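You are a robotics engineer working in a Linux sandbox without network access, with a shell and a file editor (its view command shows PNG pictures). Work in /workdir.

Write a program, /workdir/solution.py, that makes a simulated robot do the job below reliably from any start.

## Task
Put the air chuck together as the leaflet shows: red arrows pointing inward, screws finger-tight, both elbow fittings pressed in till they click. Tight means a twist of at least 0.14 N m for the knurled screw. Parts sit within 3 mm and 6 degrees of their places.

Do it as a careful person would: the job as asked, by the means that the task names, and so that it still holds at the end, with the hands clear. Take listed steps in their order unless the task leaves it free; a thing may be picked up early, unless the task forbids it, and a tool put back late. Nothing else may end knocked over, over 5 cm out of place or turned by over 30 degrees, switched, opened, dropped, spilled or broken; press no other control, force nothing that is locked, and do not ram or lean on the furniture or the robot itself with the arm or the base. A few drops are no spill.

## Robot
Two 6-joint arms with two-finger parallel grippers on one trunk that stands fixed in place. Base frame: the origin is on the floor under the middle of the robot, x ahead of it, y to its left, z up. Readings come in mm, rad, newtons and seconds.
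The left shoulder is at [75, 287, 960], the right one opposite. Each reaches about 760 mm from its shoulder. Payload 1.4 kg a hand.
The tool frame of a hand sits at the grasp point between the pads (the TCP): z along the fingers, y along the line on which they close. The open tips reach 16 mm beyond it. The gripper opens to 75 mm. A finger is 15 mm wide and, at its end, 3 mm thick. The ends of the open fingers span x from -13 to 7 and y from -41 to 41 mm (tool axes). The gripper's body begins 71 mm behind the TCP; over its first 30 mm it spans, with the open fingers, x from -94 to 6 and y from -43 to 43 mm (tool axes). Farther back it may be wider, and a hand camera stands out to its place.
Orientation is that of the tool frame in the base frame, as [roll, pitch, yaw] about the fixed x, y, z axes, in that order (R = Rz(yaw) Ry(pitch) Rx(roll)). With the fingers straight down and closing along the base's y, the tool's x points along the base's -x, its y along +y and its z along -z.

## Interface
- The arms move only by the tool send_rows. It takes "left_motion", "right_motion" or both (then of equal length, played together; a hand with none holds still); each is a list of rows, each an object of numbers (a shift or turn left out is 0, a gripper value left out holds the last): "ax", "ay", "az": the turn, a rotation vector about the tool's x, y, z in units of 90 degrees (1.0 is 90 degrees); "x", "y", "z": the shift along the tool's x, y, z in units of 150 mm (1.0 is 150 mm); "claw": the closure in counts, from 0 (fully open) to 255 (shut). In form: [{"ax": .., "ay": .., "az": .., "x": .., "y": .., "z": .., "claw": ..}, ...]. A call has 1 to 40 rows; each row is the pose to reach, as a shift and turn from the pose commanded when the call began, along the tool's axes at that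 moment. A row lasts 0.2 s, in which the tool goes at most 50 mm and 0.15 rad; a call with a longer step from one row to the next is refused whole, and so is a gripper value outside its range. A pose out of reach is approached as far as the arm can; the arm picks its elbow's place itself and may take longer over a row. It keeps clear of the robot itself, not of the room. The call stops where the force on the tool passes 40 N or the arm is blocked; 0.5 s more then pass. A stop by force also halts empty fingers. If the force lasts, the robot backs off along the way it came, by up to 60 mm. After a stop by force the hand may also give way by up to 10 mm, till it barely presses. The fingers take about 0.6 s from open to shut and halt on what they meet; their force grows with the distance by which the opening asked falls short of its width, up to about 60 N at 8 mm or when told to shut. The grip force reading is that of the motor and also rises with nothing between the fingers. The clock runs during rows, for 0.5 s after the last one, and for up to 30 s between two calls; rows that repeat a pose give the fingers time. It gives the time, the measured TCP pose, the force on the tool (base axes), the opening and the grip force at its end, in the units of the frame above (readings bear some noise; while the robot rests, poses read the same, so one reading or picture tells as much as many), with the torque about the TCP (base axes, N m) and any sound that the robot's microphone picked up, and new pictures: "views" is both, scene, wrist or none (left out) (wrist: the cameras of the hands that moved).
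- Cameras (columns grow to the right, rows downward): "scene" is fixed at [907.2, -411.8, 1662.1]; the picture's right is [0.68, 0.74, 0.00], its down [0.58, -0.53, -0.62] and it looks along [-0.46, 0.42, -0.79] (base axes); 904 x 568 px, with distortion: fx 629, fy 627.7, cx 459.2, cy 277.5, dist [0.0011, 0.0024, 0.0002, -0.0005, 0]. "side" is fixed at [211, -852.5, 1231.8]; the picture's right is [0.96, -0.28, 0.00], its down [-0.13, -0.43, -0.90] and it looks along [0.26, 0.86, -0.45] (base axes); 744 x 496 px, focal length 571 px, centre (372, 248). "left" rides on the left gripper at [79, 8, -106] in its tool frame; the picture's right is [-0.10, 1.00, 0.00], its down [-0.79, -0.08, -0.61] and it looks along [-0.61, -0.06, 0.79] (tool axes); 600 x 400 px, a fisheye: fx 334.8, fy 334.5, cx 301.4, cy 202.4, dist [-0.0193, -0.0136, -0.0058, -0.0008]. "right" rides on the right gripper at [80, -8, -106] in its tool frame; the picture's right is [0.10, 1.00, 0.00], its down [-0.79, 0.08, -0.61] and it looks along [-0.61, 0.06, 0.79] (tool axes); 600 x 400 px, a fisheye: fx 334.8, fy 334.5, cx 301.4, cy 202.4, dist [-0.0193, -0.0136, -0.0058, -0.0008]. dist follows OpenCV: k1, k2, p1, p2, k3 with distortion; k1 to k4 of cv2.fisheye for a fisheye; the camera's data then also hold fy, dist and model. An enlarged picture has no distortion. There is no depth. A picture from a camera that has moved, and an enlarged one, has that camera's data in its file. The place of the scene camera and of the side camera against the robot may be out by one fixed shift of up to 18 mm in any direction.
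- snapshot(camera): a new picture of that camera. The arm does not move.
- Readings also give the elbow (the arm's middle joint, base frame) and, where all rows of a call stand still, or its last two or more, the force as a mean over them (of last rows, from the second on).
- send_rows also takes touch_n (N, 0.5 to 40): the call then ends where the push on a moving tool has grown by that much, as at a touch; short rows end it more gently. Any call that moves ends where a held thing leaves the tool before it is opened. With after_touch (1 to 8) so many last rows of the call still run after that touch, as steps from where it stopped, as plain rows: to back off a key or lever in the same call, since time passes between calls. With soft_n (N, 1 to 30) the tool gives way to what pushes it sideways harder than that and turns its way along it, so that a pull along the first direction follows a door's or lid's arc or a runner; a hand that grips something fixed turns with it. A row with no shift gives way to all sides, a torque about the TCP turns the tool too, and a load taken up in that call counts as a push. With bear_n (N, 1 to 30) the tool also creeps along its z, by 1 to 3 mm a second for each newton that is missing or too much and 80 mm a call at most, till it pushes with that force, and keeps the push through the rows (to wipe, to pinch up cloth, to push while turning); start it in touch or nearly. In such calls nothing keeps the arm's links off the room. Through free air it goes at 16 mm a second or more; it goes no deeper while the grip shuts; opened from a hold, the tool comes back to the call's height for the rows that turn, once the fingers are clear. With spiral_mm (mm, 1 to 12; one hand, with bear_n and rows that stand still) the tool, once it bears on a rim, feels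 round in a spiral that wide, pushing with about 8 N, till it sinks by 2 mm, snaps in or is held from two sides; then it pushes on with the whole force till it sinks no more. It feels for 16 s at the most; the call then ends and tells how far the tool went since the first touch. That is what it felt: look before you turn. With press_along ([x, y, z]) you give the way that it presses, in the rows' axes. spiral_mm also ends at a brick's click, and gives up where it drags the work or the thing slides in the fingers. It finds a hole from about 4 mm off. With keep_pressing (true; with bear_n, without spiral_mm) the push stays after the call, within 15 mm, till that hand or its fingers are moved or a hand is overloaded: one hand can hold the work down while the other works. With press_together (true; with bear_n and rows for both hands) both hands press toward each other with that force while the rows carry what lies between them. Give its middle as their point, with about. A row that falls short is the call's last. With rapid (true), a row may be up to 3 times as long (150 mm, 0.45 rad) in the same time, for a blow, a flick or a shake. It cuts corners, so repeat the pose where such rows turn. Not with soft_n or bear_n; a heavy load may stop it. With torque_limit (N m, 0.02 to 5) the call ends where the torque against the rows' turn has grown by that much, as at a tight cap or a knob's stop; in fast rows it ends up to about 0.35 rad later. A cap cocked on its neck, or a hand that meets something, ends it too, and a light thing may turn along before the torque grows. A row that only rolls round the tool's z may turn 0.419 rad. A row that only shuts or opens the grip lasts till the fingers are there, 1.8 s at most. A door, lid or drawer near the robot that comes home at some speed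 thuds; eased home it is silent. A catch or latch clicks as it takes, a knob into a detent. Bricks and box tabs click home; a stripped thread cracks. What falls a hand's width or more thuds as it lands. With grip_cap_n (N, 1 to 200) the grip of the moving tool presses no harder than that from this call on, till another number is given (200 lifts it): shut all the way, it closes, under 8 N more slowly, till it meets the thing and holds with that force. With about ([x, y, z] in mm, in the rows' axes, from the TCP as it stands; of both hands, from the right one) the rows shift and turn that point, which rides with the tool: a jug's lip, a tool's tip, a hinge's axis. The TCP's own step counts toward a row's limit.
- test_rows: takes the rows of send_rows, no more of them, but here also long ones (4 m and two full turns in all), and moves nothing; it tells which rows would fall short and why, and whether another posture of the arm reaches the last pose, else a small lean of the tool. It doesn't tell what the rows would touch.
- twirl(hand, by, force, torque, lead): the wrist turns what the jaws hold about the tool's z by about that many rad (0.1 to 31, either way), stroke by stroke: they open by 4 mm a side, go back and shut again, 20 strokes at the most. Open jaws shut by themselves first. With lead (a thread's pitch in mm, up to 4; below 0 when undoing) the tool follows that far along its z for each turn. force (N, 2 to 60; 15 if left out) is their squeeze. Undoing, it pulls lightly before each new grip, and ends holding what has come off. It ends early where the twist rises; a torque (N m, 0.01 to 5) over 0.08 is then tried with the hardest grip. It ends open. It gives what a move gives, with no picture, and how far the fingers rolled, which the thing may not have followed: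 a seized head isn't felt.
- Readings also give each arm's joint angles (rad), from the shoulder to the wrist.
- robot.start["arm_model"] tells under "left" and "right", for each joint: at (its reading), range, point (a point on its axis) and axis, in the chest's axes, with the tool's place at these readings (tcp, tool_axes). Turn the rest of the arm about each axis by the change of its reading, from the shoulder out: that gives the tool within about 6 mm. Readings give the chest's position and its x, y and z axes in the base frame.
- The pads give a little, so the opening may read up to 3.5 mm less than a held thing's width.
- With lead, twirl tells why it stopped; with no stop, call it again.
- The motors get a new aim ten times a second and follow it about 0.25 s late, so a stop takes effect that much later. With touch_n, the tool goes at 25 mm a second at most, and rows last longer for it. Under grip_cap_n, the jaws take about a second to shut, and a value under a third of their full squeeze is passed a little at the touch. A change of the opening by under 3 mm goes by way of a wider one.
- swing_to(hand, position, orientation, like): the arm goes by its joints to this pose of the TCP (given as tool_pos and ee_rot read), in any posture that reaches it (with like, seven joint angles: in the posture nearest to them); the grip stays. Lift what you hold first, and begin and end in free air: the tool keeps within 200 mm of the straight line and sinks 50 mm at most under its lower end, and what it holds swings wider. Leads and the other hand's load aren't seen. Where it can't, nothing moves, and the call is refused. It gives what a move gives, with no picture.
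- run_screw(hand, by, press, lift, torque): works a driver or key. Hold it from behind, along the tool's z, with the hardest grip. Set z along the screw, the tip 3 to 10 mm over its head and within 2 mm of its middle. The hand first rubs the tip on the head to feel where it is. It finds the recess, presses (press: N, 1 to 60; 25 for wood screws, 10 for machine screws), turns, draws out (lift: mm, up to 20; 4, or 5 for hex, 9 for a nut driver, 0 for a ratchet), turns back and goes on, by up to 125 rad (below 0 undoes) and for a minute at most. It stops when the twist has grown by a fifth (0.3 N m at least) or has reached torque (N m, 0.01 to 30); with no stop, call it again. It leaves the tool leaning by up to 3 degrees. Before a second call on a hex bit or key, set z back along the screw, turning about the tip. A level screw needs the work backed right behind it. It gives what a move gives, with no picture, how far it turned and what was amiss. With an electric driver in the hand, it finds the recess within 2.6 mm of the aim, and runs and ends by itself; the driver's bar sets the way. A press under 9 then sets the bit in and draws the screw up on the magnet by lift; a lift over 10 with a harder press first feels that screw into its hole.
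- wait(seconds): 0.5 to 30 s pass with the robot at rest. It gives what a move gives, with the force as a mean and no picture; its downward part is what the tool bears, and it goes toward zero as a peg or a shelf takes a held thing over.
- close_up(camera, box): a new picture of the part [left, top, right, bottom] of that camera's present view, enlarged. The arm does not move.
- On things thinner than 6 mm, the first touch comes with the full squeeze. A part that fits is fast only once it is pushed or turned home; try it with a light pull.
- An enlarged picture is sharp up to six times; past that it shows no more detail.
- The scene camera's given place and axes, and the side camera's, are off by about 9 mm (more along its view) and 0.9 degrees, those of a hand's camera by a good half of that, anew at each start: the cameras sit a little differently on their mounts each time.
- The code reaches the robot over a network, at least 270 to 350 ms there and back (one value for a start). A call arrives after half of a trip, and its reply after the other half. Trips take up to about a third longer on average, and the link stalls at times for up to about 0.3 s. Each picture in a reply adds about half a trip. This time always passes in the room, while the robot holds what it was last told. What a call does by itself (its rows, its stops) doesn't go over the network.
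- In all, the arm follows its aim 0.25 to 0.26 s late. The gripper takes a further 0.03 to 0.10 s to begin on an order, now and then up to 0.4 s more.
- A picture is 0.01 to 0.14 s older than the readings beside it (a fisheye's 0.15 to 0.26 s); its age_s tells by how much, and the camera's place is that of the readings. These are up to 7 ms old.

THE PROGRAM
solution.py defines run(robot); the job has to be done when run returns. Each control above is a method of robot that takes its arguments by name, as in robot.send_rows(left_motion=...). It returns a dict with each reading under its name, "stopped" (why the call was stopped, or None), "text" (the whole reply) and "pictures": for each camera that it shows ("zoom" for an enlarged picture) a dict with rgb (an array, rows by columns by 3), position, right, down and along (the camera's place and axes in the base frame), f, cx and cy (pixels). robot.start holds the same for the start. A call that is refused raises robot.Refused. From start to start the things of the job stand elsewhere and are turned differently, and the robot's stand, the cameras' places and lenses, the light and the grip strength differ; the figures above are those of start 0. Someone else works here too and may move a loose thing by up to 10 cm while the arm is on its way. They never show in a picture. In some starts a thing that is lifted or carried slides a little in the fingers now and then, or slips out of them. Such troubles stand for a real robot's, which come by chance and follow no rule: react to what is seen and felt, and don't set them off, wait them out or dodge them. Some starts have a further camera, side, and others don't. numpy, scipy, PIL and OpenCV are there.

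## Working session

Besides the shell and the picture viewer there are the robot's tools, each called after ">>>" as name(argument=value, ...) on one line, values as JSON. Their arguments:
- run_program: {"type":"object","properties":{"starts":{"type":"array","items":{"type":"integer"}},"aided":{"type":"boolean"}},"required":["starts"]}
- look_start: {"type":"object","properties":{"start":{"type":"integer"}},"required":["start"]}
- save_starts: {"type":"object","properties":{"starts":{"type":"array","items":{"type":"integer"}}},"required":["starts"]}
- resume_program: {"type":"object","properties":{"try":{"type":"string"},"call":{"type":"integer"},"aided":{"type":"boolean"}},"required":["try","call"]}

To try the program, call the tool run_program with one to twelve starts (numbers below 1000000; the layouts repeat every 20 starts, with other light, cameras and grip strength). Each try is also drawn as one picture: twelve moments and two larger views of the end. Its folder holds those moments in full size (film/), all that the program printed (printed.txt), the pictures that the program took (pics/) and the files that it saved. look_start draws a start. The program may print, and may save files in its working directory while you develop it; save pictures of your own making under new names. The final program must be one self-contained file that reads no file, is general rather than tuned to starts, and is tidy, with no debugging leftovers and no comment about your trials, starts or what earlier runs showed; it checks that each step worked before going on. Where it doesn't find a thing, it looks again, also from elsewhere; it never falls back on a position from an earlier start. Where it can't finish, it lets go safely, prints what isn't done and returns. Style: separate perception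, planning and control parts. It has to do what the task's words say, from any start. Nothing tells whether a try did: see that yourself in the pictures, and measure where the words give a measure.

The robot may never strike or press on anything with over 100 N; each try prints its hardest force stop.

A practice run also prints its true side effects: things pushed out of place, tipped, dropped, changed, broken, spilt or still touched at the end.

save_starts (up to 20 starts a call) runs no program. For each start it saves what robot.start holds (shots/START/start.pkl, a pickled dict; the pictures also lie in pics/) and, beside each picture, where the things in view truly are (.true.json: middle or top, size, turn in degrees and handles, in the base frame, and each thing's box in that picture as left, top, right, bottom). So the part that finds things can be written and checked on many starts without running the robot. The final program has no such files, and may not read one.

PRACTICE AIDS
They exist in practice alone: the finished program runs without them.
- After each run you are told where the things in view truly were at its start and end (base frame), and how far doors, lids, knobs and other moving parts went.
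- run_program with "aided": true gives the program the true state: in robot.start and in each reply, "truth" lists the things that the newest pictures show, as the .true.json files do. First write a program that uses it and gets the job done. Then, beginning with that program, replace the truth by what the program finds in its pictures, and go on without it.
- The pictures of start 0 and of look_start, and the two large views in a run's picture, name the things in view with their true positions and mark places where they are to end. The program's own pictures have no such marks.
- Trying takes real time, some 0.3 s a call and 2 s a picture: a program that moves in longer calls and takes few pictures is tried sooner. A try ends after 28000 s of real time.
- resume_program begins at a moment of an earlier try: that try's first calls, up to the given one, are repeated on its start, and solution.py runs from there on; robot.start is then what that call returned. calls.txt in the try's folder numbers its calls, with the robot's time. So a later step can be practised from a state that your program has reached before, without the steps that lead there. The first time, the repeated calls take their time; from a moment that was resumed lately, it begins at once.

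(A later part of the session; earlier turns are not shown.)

```bash
cd /workdir; cat src/h_handle.py
```

```text
# ======================================================================================
# Handling: taking a part up, bringing it over its seat, and setting it in
# ======================================================================================


class Handler:
    def __init__(self, cell):
        self.cell = cell

    def look_at(self, hand, thing, span):
        """Measures a loose thing anew with the hand's own camera, unless too much of it is hidden from there."""
        shape = thing.kind.shape
        if share_shown(hand.camera[:3, 3], shape, thing.T, self.cell.solids(thing)) < (0.4 if span > 4 else 0.75):
            say(' hidden', span)  #DBG
            return
        view = self.cell.view(hand, ring_of_points(thing.middle, shape.radius + span + 4, (-12, 12)))
        others = [level_solid(thing.ground - 1)] + self.cell.solids(thing)
        fit = refine(view, thing.kind, thing.T, others, span, 10 if span > 4 else 0, 3, 2 if thing.astray else 0.7)
        say(' look', thing.kind.name, 'share %.2f' % fit.share, fit.count, 'moved', fit.T[:3, 3] - thing.T[:3, 3], 'yaw %.1f' % yaw_of(fit.T))  #DBG
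        shot('look', view, [(shape, fit.T)], others)  #DBG
        if fit.share < 0.5:
            self.cell.miss(thing)
            raise Failure(f'the {thing.kind.name} is not where it was')
        turn = norm(rotvec(fit.T @ inv(thing.T))) / DEG
        thing.update(fit, view.camera[:3, 3])
        if turn > 20:
            raise Failure(f'the {thing.kind.name} lies turned')

    def take(self, thing, move):
        """Grips a loose thing and lifts it."""
        cell, kind, hold, grip = self.cell, thing.kind, move.grip.hold, move.grip.T
        hand, opening = cell.hand(move.grip.side), hold.width + 2 * move.start.spare
        thing.T = planned = move.start.T

        def tool(lift=0.0):
            level = pose(thing.T[:3, 3], yawed(yaw_of(thing.T @ inv(planned))) @ planned[:3, :3])
            return shifted(level @ grip, UP * lift)

        cell.travel(hand, tool(55), min(opening + 20, 75))
        self.look_at(hand, thing, 8)
        hand.move(tool(25), opening)
        held_up = 0
        for tries in range(5):
            hand.move(tool(), pace=0.2, free=not thing.astray)
            too_high = hand.T[2, 3] - tool()[2, 3]
            self.look_at(hand, thing, 3)
            off = hand.T[:3, :3].T @ (tool()[:3, 3] - hand.T[:3, 3])
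            say(' grasp off', off, rotvec(inv(hand.T) @ tool()) / DEG)  #DBG
            if norm(off) < 2.0 + 0.4 * tries:
                break
            held_up = held_up + 1 if min(too_high, hand.T[2, 3] - tool()[2, 3]) > 3.5 else 0
            if held_up > 1:
                tips = apply(hand.T, [(1, side * (hand.width / 2 + 2), 14) for side in (1, -1)])
                thing.bumps += [(Post(), pose(tip)) for tip in tips]
                raise Failure(f'something is in the way beside the {kind.name}')
            hand.rise(6)
        else:
            raise Failure(f'the fingers do not get to the {kind.name}')
        hand.set_jaws(0, kind.squeeze)
        say(' gripped', hand.width)  #DBG
        if not hold.spans(hand.width):
            thing.astray = True
            cell.miss(thing)
            raise Failure(f'the {kind.name} is not in the fingers')
        cell.loose.remove(thing)
        seen = inv(hand.T) @ thing.T
        square = turned(inv(grip), [0, rotvec(seen @ grip)[1], 0], hold.tip)
        hand.load = Thing(kind, shifted(square, (apply(seen, hold.point) - hold.tip) * [1, 0, 1]))
        hand.rise(32)

    def set_down(self, hand, T, spare, rest=None):
        """Stands the carried part on the bench in the pose T, from which it may topple into the pose rest."""
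        rest = T if rest is None else rest
        self.cell.travel(hand, shifted(T, UP * 16) @ inv(hand.load.T))
        hand.move(shifted(T, UP * 3) @ inv(hand.load.T), pace=0.15)
        hand.press(hand.load.middle, 1.2, 0.8 * bool(hand.load.kind.proud), (T - hand.carried)[:3, 3] * UP)
        say(' set down', untwist(inv(T) @ hand.carried) * [1, 1, 1, 57, 57, 57])  #DBG
        hand.relax()
        self.let_go(hand, shifted(rest, (hand.carried - T)[:3, 3] * [1, 1, 0]), spare, 35)

    def both_views(self, hand, centre, radius):
        """Views of the carried part by its own camera and, if it finds the chuck from somewhere, by the other."""
        cell, watcher, eyes = self.cell, hand.other, []
        views = [cell.register(hand, centre, radius)]
        for tries in range(3):
            try:
                if tries:
                    cell.watch(watcher, hand.load.kind.shape, hand.carried, hand.camera[:3, 3], eyes)
                eyes.append(watcher.camera[:3, 3])
                return views + [cell.register(watcher, centre, radius)]
            except NotSeen:
                continue
        return views

    def measure(self, hand):
        """Measures the carried part against the chuck."""
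        cell, load = self.cell, hand.load
        centre = apply(hand.carried, load.kind.shape.middle)
        radius = max(load.kind.shape.radius + 14, 55)
        views = self.both_views(hand, centre - UP * 8, radius)
        for view in views:
            view.blockers = hand.solids[:1] + hand.other.solids[:1]
        prior = prior_about(hand.carried, hand.T @ pose(FINGERTIP), [2, 0.5, 2], [3, 3, 3] if load.kind.big else [1, 3, 1])
        fit = fit_shape(views, load.kind.shape, hand.carried, prior, 2.5, cell.solids())
        if fit.share < 0.65:
            starts = [shifted(turned(hand.carried, hand.T[:3, 1] * a * DEG, apply(hand.T, FINGERTIP)), hand.T[:3, :3] @ d)
                      for a in (-8, 0, 8) for d in ((0, 0, 0), (3, 0, 0), (-3, 0, 0), (0, 0, 3), (0, 0, -3))]
            fits = [fit_shape(views, load.kind.shape, hand.carried, prior / 4, 3, cell.solids(), T) for T in starts]
            fit = max([fit, *fits], key=lambda f: f.share)
        say(' measure share %.2f' % fit.share, fit.count, 'change', untwist(inv(hand.carried) @ fit.T) * [1, 1, 1, 57, 57, 57])  #DBG
        for view in views:  #DBG
            shot('measure', view, [(load.kind.shape, fit.T), view.chuck], cell.solids()[1:])  #DBG
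        if fit.share < 0.4:
            raise Failure(f'the {load.kind.name} is not seen in the fingers')
        load.T = inv(hand.T) @ fit.T

    def landing(self, hand, foot, height):
        """Where a point of the tool comes down to this height if the shoulder alone moves; and the Jacobian."""
        point = apply(hand.T, foot)
        J = hand.linkage.jacobian(hand.q + hand.model.values[:6], point)[:3]
        return point + J[:, 1] * (height - point[2]) / J[2, 1], J - np.outer(J[:, 1], J[2] / J[2, 1]), J

    def approach(self, hand, mouth, gap=5.0):
        """Brings the part gap mm over the pose mouth, on the line along which the shoulder alone lowers it."""
        for _ in range(3):
            J = hand.linkage.jacobian(hand.joints(mouth @ inv(hand.load.T)), mouth[:3, 3])[:3, 1]
            over = shifted(mouth, J / J[2] * gap)
            if hand.carried[2, 3] < over[2, 3] + 5:
                hand.rise(over[2, 3] + 8 - hand.carried[2, 3])
            hand.move(over @ inv(hand.load.T), pace=0.2)
            off, turn = self.errors(hand, mouth)
            say(' approach off', off, 'turn', turn, 'height %.1f' % (hand.carried[2, 3] - mouth[2, 3]))  #DBG
            if norm(off) < 3 and norm(turn) < 1.5 and hand.carried[2, 3] > mouth[2, 3] + 1.2:
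                return

    def errors(self, hand, mouth):
        """By how much the part would miss the pose mouth: level shift (mm) and turn (degrees)."""
        aim = apply(mouth, hand.load.kind.foot)
        return (aim - self.landing(hand, hand.foot, aim[2])[0])[:2], rotvec(mouth @ inv(hand.carried)) / DEG

    def trim(self, hand, mouth, play=0.7):
        """Turns two wrist joints a little, till the part would come down on the pose mouth."""
        for _ in range(4):
            off = self.errors(hand, mouth)[0]
            say('  trim off', off)  #DBG
            if norm(off) < play:
                return
            J = self.landing(hand, hand.foot, mouth[2, 3])[1][:2, 3:5]
            step = np.linalg.solve(J.T @ J + 100 * np.eye(2), J.T @ off)
            step[np.abs(step) * np.linalg.norm(J, axis=0) < play / 2] = 0
            hand.nudge(np.r_[0, 0, 0, step, 0])

    def land(self, hand, height):
        """Lowers the part to this height with the shoulder alone."""
        J = self.landing(hand, hand.foot, height)[2]
        hand.nudge(np.eye(6)[1] * (height - hand.carried[2, 3]) / J[2, 1], free=False)

    def enter(self, hand, mouth):
        """Sways the part on the rim of its seat, with a pull that grows as it strays; returns whether it has sunk in."""
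        pull = np.zeros(3)
        for sway in (0.4, 1.0, 1.3, 1.7):
            off = hand.short_of(mouth)
            pull[:2] += np.clip(0.25 * off[:2], -0.7, 0.7)
            hand.press(hand.foot, 1.8, sway, [*off[:2], min(off[2], 0)], pull)
            say(' swayed', -hand.short_of(mouth) @ mouth[:3, :3], rotvec(inv(mouth) @ hand.carried) / DEG)  #DBG
            if hand.short_of(mouth)[2] > 2.2:
                return True
        return False

    def bed(self, hand, goal):
        """Pushes a part that has entered its seat down to the pose goal; returns whether it is there."""
        for force in (1.5, 2.5, 4.0):
            off = hand.short_of(goal)
            hand.press(hand.foot, force, 0.3 * force, [*off[:2], min(off[2], 0)])
            say(' bedded', apply(inv(goal), hand.carried[:3, 3]), rotvec(inv(goal) @ hand.carried) / DEG)  #DBG
            if hand.short_of(goal)[2] > -1.5:
                break
        return hand.short_of(goal)[2] > -2

    def snug(self, hand, goal, way):
        """Pushes a bedded part along a level way; returns whether it stays down and before the wall beyond the pose goal."""
        for force in (1.5, 2.0, 3.0):
            missing = max(hand.short_of(goal) @ way, 0)
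            hand.press(hand.foot, 0.7, shift=way * (missing + 2.5), aside=way * force)
            say(' snug', apply(inv(goal), hand.carried[:3, 3]), rotvec(inv(goal) @ hand.carried) / DEG)  #DBG
            if hand.short_of(goal) @ way < 0:
                break
        return min(hand.short_of(goal) @ way, hand.short_of(goal)[2]) > -4

    def stations(self, hand, seat, hold):
        """The pose in which the part enters its seat, and that in which it is let go, with the fingers over the chuck.

        A part that is held at one side leans, so that its far side is down already.
        """
        kind, goal = hand.load.kind, seat
        short = max(hold.short + hold.point[2] - apply(inv(hand.load.T), hold.tip)[2], 0) if hold.short else 0
        if kind is RING:
            far = apply(seat, -hold.point * [1, 1, 0])
            goal, short = turned(seat, np.cross(unit(seat[:3, 3] - far), UP) * short / (2 * norm(hold.point[:2])), far), 0
        return shifted(goal, UP * kind.depth - seat[:3, :3] @ hold.snug), shifted(goal, UP * short)

    def insert(self, hand, seat, hold):
        """Sets the carried part into its seat, as far as the fingers let it go without force."""
        cell, kind, snug = self.cell, hand.load.kind, seat[:3, :3] @ hold.snug
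        rim = cell.level(0) if kind is SPRING else seat[2, 3] + kind.depth
        over = shifted(self.stations(hand, seat, hold)[0], UP * (rim - seat[2, 3] - kind.depth + 16))
        cell.travel(hand, over @ inv(hand.load.T))
        cell.watch(hand.other, kind.shape, hand.carried, hand.camera[:3, 3])
        for _ in range(4):
            self.measure(hand)
            mouth, goal = self.stations(hand, seat, hold)
            self.approach(hand, mouth)
            if kind is SPRING:
                cell.register(hand, apply(hand.carried, (0, 0, 45)), 70)
            else:
                self.measure(hand)
            self.trim(hand, mouth)
            self.land(hand, mouth[2, 3] - 1.5)
            say(' landed', -hand.short_of(mouth) @ mouth[:3, :3], rotvec(inv(goal) @ hand.carried) / DEG)  #DBG
            done = self.enter(hand, mouth) and self.bed(hand, shifted(goal, UP * kind.proud - snug))
            if done and snug.any():
                done = self.snug(hand, goal, unit(snug))
            hand.relax()
            if done:
                return
            hand.rise(over[2, 3] - hand.carried[2, 3])
        raise Failure(f'the {kind.name} does not go in')

    def push_home(self, thing, seat):
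        """Takes a slide to the end of its notch: the fingers close lightly on its inner end and the chuck's outer wall."""
        cell = self.cell
        between = shifted(seat, (thing.T - seat)[:3, 3] / 2)
        place = Place(SLIDE, between, cell.solids(), 25)
        grip = min(all_grips(cell.models, OVER_WALL, range(16, 57, 4)), key=lambda g: g.cost + place.stance(g)[0])
        hand, tool = cell.hand(grip.side), between @ grip.T
        say('PUSH', grip.side, grip.tilt, place.stance(grip)[0], (thing.T - seat)[:3, 3])  #DBG
        if place.stance(grip)[1] is None:
            raise Failure('there is no room to push the slide')
        cell.travel(hand, shifted(tool, UP * 22), 75)
        cell.register(hand, thing.middle, 65, [thing.solid])
        hand.poise(tool)
        hand.set_jaws(0, 10)
        say(' pushed', hand.width, apply(inv(tool), hand.T[:3, 3]))  #DBG
        hand.set_jaws(75)
        hand.rise(35)
        thing.T = seat
        return hand

    def click_in(self, hand):
        """Pushes a fitting that stands in its port harder and harder, till it clicks."""
        hand.heard = ''
        for force in (12, 15, 19, 24):
            reply = hand.press(hand.foot, force)
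            say(' click?', force, apply(inv(self.cell.body), hand.carried[:3, 3]), reply[hand.side + '_force'], hand.heard)  #DBG
            hand.load.fast = 'snap' in hand.heard or 'click' in hand.heard
            hand.relax()
            if hand.load.fast:
                return

    def let_go(self, hand, T, spare, rise):
        """Leaves the part in the pose T: opens the fingers by spare mm a side and lifts them off."""
        thing, hand.load = hand.load, None
        thing.T, thing.handed = T, True
        self.cell.loose.append(thing)
        hand.relax()
        hand.set_jaws(hand.width + 1 + 2 * spare)
        hand.rise(rise)

    def part_hands(self):
        """Draws the idle hand back where the two are so close that it may keep the other from moving."""
        hand = max(self.cell.hands, key=lambda h: (not h.load, h.T[2, 3]))
        for back, aside, up in ((-15, 45, 25), (0, 15, 45), (-40, 35, 0)):
            if balls_gap(hand.balls, hand.other.balls) < ARM_ROOM:
                say(' PART', hand.side, balls_gap(hand.balls, hand.other.balls))  #DBG
                with suppress(Stopped):
                    hand.move(shifted(hand.T, (back, aside * hand.linkage.sign, up)), free=False)

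    def withdraw(self, hand):
        """Brings a hand up and out of trouble, with the part that it holds."""
        if hand.shut and not hand.load:
            hand.set_jaws(hand.width + 9)
        lowest = min(apply(hand.T, FINGERTIP)[2], hand.carried[2, 3] if hand.load else np.inf)
        if lowest < self.cell.level(35):
            hand.rise(min(self.cell.level(40) - lowest, 70))

    def inspect(self, hand, thing):
        """Measures a thing at its seat from two sides; if it is out of place, then as it lies."""
        cell, kind = self.cell, thing.kind
        views, others = cell.sights(hand, thing), cell.solids(thing)
        starts = [shifted(thing.T, UP * z) for z in np.arange(0, kind.depth + 2, 2.5)]
        if kind is SLIDE:
            starts += [thing.T @ flat(x, 0, 0, yaw) for x in (0, -4, -8) for yaw in (0, 180)]
            starts += [thing.T @ pose((x, 0, 5 - lean / 7), rot([0, -lean * DEG, 0])) for x in (6, 11) for lean in (14, 23, 32)]
        fit = max((fit_part(views, kind, T, spread(2, 3), 2.5, others) for T in starts), key=lambda f: f.share)
        say(' INSPECT', kind.name, len(views), 'share %.2f' % fit.share, fit.count, untwist(inv(thing.T) @ fit.T) * [1, 1, 1, 57, 57, 57])  #DBG
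        for view in views:  #DBG
            shot('inspect', view, [(kind.shape, fit.T), view.chuck], others[1:])  #DBG
        if fit.share < 0.55:
            cell.miss(thing)
            raise Failure(f'the {kind.name} is not seen at its seat')
        return fit.T
```

```bash
cd /workdir; cat src/e_kinds.py; cat dev/ed.py; cat dev/build.py
```

```text
# ======================================================================================
# The kinds of part: how each is recognised, held and seated
# ======================================================================================

TRAY, RAILS = Body.BENCH + 18, Body.BENCH + 14


class Hold:
    """Where the point tip of the fingers goes on an upright part, their heading, and its width between them.

    short is how far above its seat the part must be let go, because the fingers are in the way. With snug, the part
    is lowered that far short of its seat and then pushed that way against a wall. A hold that is unsure is avoided.
    """

    def __init__(self, point, heading, width, tip=FINGERTIP, short=0.0, snug=(0, 0, 0), unsure=False):
        self.point, self.heading, self.width = np.array(point, float), heading, width
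        self.tip, self.short, self.snug, self.unsure = tip, short, np.array(snug, float), unsure

    def spans(self, opening):
        """Whether shut fingers with this opening have the part between them."""
        return abs(opening + 1 - self.width) < 3.5


class Kind:
    """A kind of part.

    colour shows at the marks. period is the turn (degrees) after which it is the same, 0 if it is round; decoy is a
    turn after which it looks nearly the same. level is the height at which it is laid out. depth is how far it sinks
    into its seat, and of that it takes force or turning for the last proud mm. weight and squeeze are in N. tumbles
    are the turns (degrees about x and y) by which it may come to rest otherwise than upright. foot is the middle of
    what enters the seat.
    """

    def __init__(self, name, shape, colour, marks, holds, level, depth, weight, period=0, decoy=0, proud=0, squeeze=200,
                 tumbles=(), foot=(0, 0, 0)):
        self.name, self.shape, self.colour, self.marks = name, shape, colour, np.array(marks, float)
        self.holds, self.level, self.depth, self.weight = holds, level, depth, weight
        self.period, self.decoy, self.proud, self.squeeze, self.foot = period, decoy, proud, squeeze, foot
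        self.points = np.vstack([shape.edges(eye)[0] for eye in 300 * np.array([[1, 1, 1], [-1, -1, -1], [1, -1, 0.1]])])
        turns = [pose(R=rot(np.array([*turn, 0]) * DEG)) for turn in tumbles]
        self.tumbles = [shifted(T, -apply(T, shape.middle) * [1, 1, 0] - UP * apply(T, self.points)[:, 2].min()) for T in turns]

    @property
    def big(self):
        return self.shape.radius > 40

    @property
    def grain(self):
        return 4.0 if self.big else 1.5

    @property
    def plain(self):
        """The share of its edges from which a fit leaves no doubt."""
        return 0.72 if self.big or self is SCREW else 0.8

    def likenesses(self):
        """Turns about its axis that leave the part as it is."""
        return [flat(0, 0, 0, yaw) for yaw in np.arange(0, 360, self.period or (10 if self.big else 5))]

    def misfit(self, T, goal):
        """How far the part's middle (mm) and its turn (degrees) in the pose T are from the pose goal."""
        X, middle = inv(goal) @ T, self.shape.middle
        yaw = wrap(yaw_of(X), self.period) if self.period else 0
        return apply(X, middle) - middle, np.hypot(tilt_of(X), yaw)


SPRING = Kind('spring', Spring(), is_green, [(0, 0, 10)], [Hold((0, 0, 13), 0, 16)], TRAY, 4.8, 0.1, squeeze=25,
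              tumbles=[(0, 90)])
PISTON = Kind('piston', Piston(), is_yellow, [(30, 0, 6), (-30, 0, 6)], [Hold((0, 0, 10.5), 0, 46)], Body.BENCH, 29, 3.4)
SLIDE = Kind('slide', Slide(), is_red, [(-9, 0, 12.5)],
             [Hold((x, 0, 6), h, 16, snug=(2.2, 0, 0), unsure=True) for x in (-4, -12) for h in (0, 180)]
             + [Hold((0, -2.5 * a, 6.3), 90 * a, 52, FINGER_CORNER, 6.4, (1.2, 0, 0)) for a in (1, -1)],
             TRAY, 12.7, 0.7, period=360, decoy=180, tumbles=[(90, 0), (-90, 0), (180, 0)], foot=(17, 0, 0))
RING = Kind('ring', Ring(), is_red, [(74, 0, 6), (-74, 0, 6), (0, 74, 6), (0, -74, 6)],
            [Hold((-3, 73.5 * a, 1), 0, 5, FINGER_CORNER, 6, (0, 0.3 * a, 0)) for a in (1, -1)], RAILS, 6, 0.2, squeeze=40)
COVER = Kind('cover', Cover(), is_dark, [(25, 25, 10), (-25, -25, 10)],
             [Hold(yawed(h) @ [0, y, 4.5], h, 55) for h in range(-90, 90, 10) for y in (47.5, -47.5)],
             RAILS, 8, 4.3, period=180, decoy=90)
SCREW = Kind('screw', Screw(), is_dark, [(0, 0, 28)], [Hold((0, 0, 22), 0, 20)], TRAY - 12, 17, 0.3, proud=7,
             tumbles=[(0, 90), (0, 180)])
BLOCK = Kind('block', Block(), is_grey, [(0, 0, 22)], [Hold((0, 0, 11), 0, 12), Hold((0, 0, 11), 90, 24)],
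             TRAY, 5, 0.4, period=180, tumbles=[(90, 0), (0, 90)])
ELBOW = Kind('elbow', Elbow(), is_white, [(0, 0, 22)],
             [Hold((0, 0, 9), 0, 14)] + [Hold((-5.75, 0, 12), h, 25.5, unsure=True) for h in (90, -90)],
             TRAY, 11, 0.1, period=360, proud=5, tumbles=[(90, 0), (-90, 0)])
KINDS = [SPRING, SLIDE, RING, PISTON, COVER, SCREW, ELBOW, BLOCK]
# Wide open fingers astride a seated slide, the wall beyond it and the ring.
OVER_WALL = [Hold((4.3, -2.5 * a, 6.3), 90 * a, 71.8, FINGER_CORNER) for a in (1, -1)]


class Thing:
    """One part and where it was last seen.

    It is handed if a hand has put it there, astray if it has fallen there, and fast if it can no longer be lifted.
    bumps are solids that fingers have come down on beside it.
    """

    def __init__(self, kind, T, share=0.0):
        self.kind, self.T, self.share = kind, T, share
        self.doubt = np.eye(3) * 9.0
        self.handed = self.astray = self.fast = False
        self.bumps = []

    @property
    def tumbled(self):
        return bool(tilt_of(self.T) > 35)

    @property
    def ground(self):
        """The height of the surface that it rests on, or that it sticks in."""
        if self.kind.proud and not self.tumbled:
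            return self.T[2, 3] + (12 if self.kind is SCREW else 0)
        return apply(self.T, self.kind.points)[:, 2].min()

    @property
    def middle(self):
        return apply(self.T, self.kind.shape.middle)

    @property
    def solid(self):
        return self.kind.shape, self.T

    def update(self, fit, eye):
        """Takes in a new sighting, which says little about the distance from its camera."""
        shape = self.kind.shape
        seen = apply(fit.T, shape.middle)
        error, ray = seen - self.middle, unit(seen - eye)
        doubt = 0.1 * np.eye(3) + np.outer(ray, ray) * (0.3 + shape.rough * norm(seen - eye) / shape.radius) ** 2
        moved = norm(np.cross(error, ray)) > 5 and error @ np.linalg.solve(self.doubt + doubt, error) > 16
        before = self.doubt + np.eye(3) * (100 if moved else 0.4)
        gain = before @ np.linalg.inv(before + doubt)
        self.T, self.doubt, self.share = shifted(fit.T, gain @ error - error), before - gain @ before, fit.share


# ======================================================================================
# Perception: finding loose parts
# ======================================================================================


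def spots_in(kind, x0, x1, y0, y1, z):
    """A level grid of rows and columns that is fine enough to find a kind of part on it."""
    xs, ys = np.arange(x0, x1, kind.grain), np.arange(y0, y1, kind.grain)
    return (level_grid(xs, ys) + UP * z).reshape(len(ys), len(xs), 3)


def scan(view, kind, rest, spots, others=(), keep=6, alone=False):
    """Likely poses of a kind that lies like the pose rest, shifted to one of the spots and turned about the upright.

    With alone, only patches of its colour that are not much larger than itself are tried.
    """
    shape, upright, spots = kind.shape, tilt_of(rest) < 10, spots.reshape(-1, 3)
    step, tile, turn = kind.grain, 48 if alone else 120, 20 if kind.big else 12
    scale = view.scale(spots.mean(0))
    shiny = not upright and kind in (SLIDE, BLOCK)
    gate = (kind.colour(cv2.blur(view.rgb, (3, 3)).astype(np.float32)) | shiny).astype(np.uint8)
    if alone:
        _, labels, stats, _ = cv2.connectedComponentsWithStats(gate)
        gate[(stats[:, 2:4].max(1) > 70 * scale)[labels]] = 0
    gate = cv2.dilate(gate, np.ones((2 * int(scale * step) + 3,) * 2))
    tiles, scored = np.floor(spots[:, :2] / tile) @ [1, 1000], []
    for shifts in (spots[tiles == k] for k in np.unique(tiles)):
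        for yaw in np.arange(0, (kind.period if upright else 360) or 1, turn):
            T = flat(0, 0, 0, yaw) @ rest
            uv = view.project(apply(T, kind.marks) + shifts[:, None])
            at = np.clip(uv, 0, view.size - 1).astype(int)
            marked = shifts[(view.contains(uv) & (gate[at[..., 1], at[..., 0]] > 0)).mean(1) >= 0.5]
            if len(marked):
                centre = marked[len(marked) // 2]
                score = score_places(view, shape, shifted(T, centre), marked - centre, step, others)
                scored += [(score[i], shifted(T, marked[i])) for i in np.argsort(-score)[:40:4] if score[i] > 0.06]
    return distinct(scored, shape.radius, keep, turn=181)


def fit_part(views, kind, T, prior, reach, others):
    """Fits a part's edges; a slide's fit counts for less where its arrow would show but no red does."""
    fit = fit_shape(views, kind.shape, T, prior, reach, others)
    arrow = apply(fit.T, kind.marks + UP * 0.2)
    for view in views if kind is SLIDE else ():
        faces = unit(view.camera[:3, 3] - arrow[0]) @ fit.T[:3, 2] > 0.25
        if faces and in_sight(view, arrow, [*view.blockers, *others])[0]:
            red = is_red(sample(view.rgb, view.project(arrow)[None]).astype(np.float32)).any()
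            fit.share += (0.05 if red else -0.3) / len(views)
    return fit


def refine(view, kind, T, others=(), span=3.0, turn=10, height=2.0, lean=0.7):
    """The best fit of a resting thing near the pose T."""
    turns = kind.period or tilt_of(T) > 10
    yaws = np.arange(-turn, turn + 1, 5) if turns else [0]
    starts = search_shape(view, kind.shape, T, span, yaws, 2.0 if kind.big else 1.0, others)
    if kind.decoy and turn:
        starts += [turned(S, S[:3, 2] * kind.decoy * DEG, apply(S, kind.shape.middle)) for S in starts]
    doubt = [6, 6, height], [lean, lean, 8 if turns else 0.01]
    fits = [fit_part([view], kind, S, prior_about(S, pose(S[:3, 3]), *doubt), 4 if kind.big else 2, others) for S in starts]
    return max(fits, key=lambda fit: fit.share)


def refine_askew(view, kind, fit, others):
    """A better fit, if there is one, of a thing that may lean on something."""
    for lean in (14, 7, 3.5) if fit.share > 0.25 else ():
        middle, fits = apply(fit.T, kind.shape.middle), [fit]
        for heading in range(0, 360, 60):
            S = turned(fit.T, yawed(heading)[0] * lean * DEG, middle)
            S = search_shape(view, kind.shape, S, 6 if kind.big else 2, step=2.0 if kind.big else 1.0, others=others)[0]
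            fits.append(fit_part([view], kind, S, prior_about(S, pose(middle), 8, 6), 5 if kind.big else 2.5, others))
        best = max(fits, key=lambda f: f.share)
        fit = best if best.share > fit.share + 0.05 else fit
    return fit


def level_solid(z):
    """A table top at height z, as a solid."""
    return Slab(), pose((0, 0, z))


def prior_about(T, frame, shift, turn):
    """Information on the pose T, from standard deviations along and about the axes of another frame."""
    X = inv(frame) @ T
    R = X[:3, :3]
    carry = np.block([[R, np.cross(X[:3, 3], R.T).T], [np.zeros((3, 3)), R]])
    return carry.T @ spread(shift, turn) @ carry
def sub(f,*pairs):
    s=open('/workdir/src/'+f).read()
    for a,b in zip(pairs[::2],pairs[1::2]):
        assert s.count(a)==1,(f,a,s.count(a))
        s=s.replace(a,b)
    open('/workdir/src/'+f,'w').write(s)
def cut(f,a,b,new):
    s=open('/workdir/src/'+f).read();i=s.index(a);j=s.index(b,i+1) if b else len(s);open('/workdir/src/'+f,'w').write(s[:i]+new+s[j:])
"""build.py [files] [cp=runs/X/cp_name.pkl] | final"""
import sys,glob,base64,zlib,pickle
src=''.join(open(f).read() for f in sorted(glob.glob('/workdir/src/*.py')));state={}
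if sys.argv[1:]==['final']: src=''.join(l for l in src.splitlines(True) if not l.rstrip().endswith('#DBG'))
else:
    src+=open('/workdir/dev/h.py').read()
    for f in sys.argv[1:]:
        if f.startswith('cp='):
            raw=open(f[3:],'rb').read();state[f[3:]]=base64.b64encode(zlib.compress(raw)).decode();print(f,'resume at call',pickle.loads(raw)['calls'])
        else: src+='\n'+open(f).read()
    src+='\nSTATE=%r\n'%state
open('/workdir/solution.py','w').write(src);compile(src,'solution.py','exec');print(len(src.splitlines()),'lines')
```

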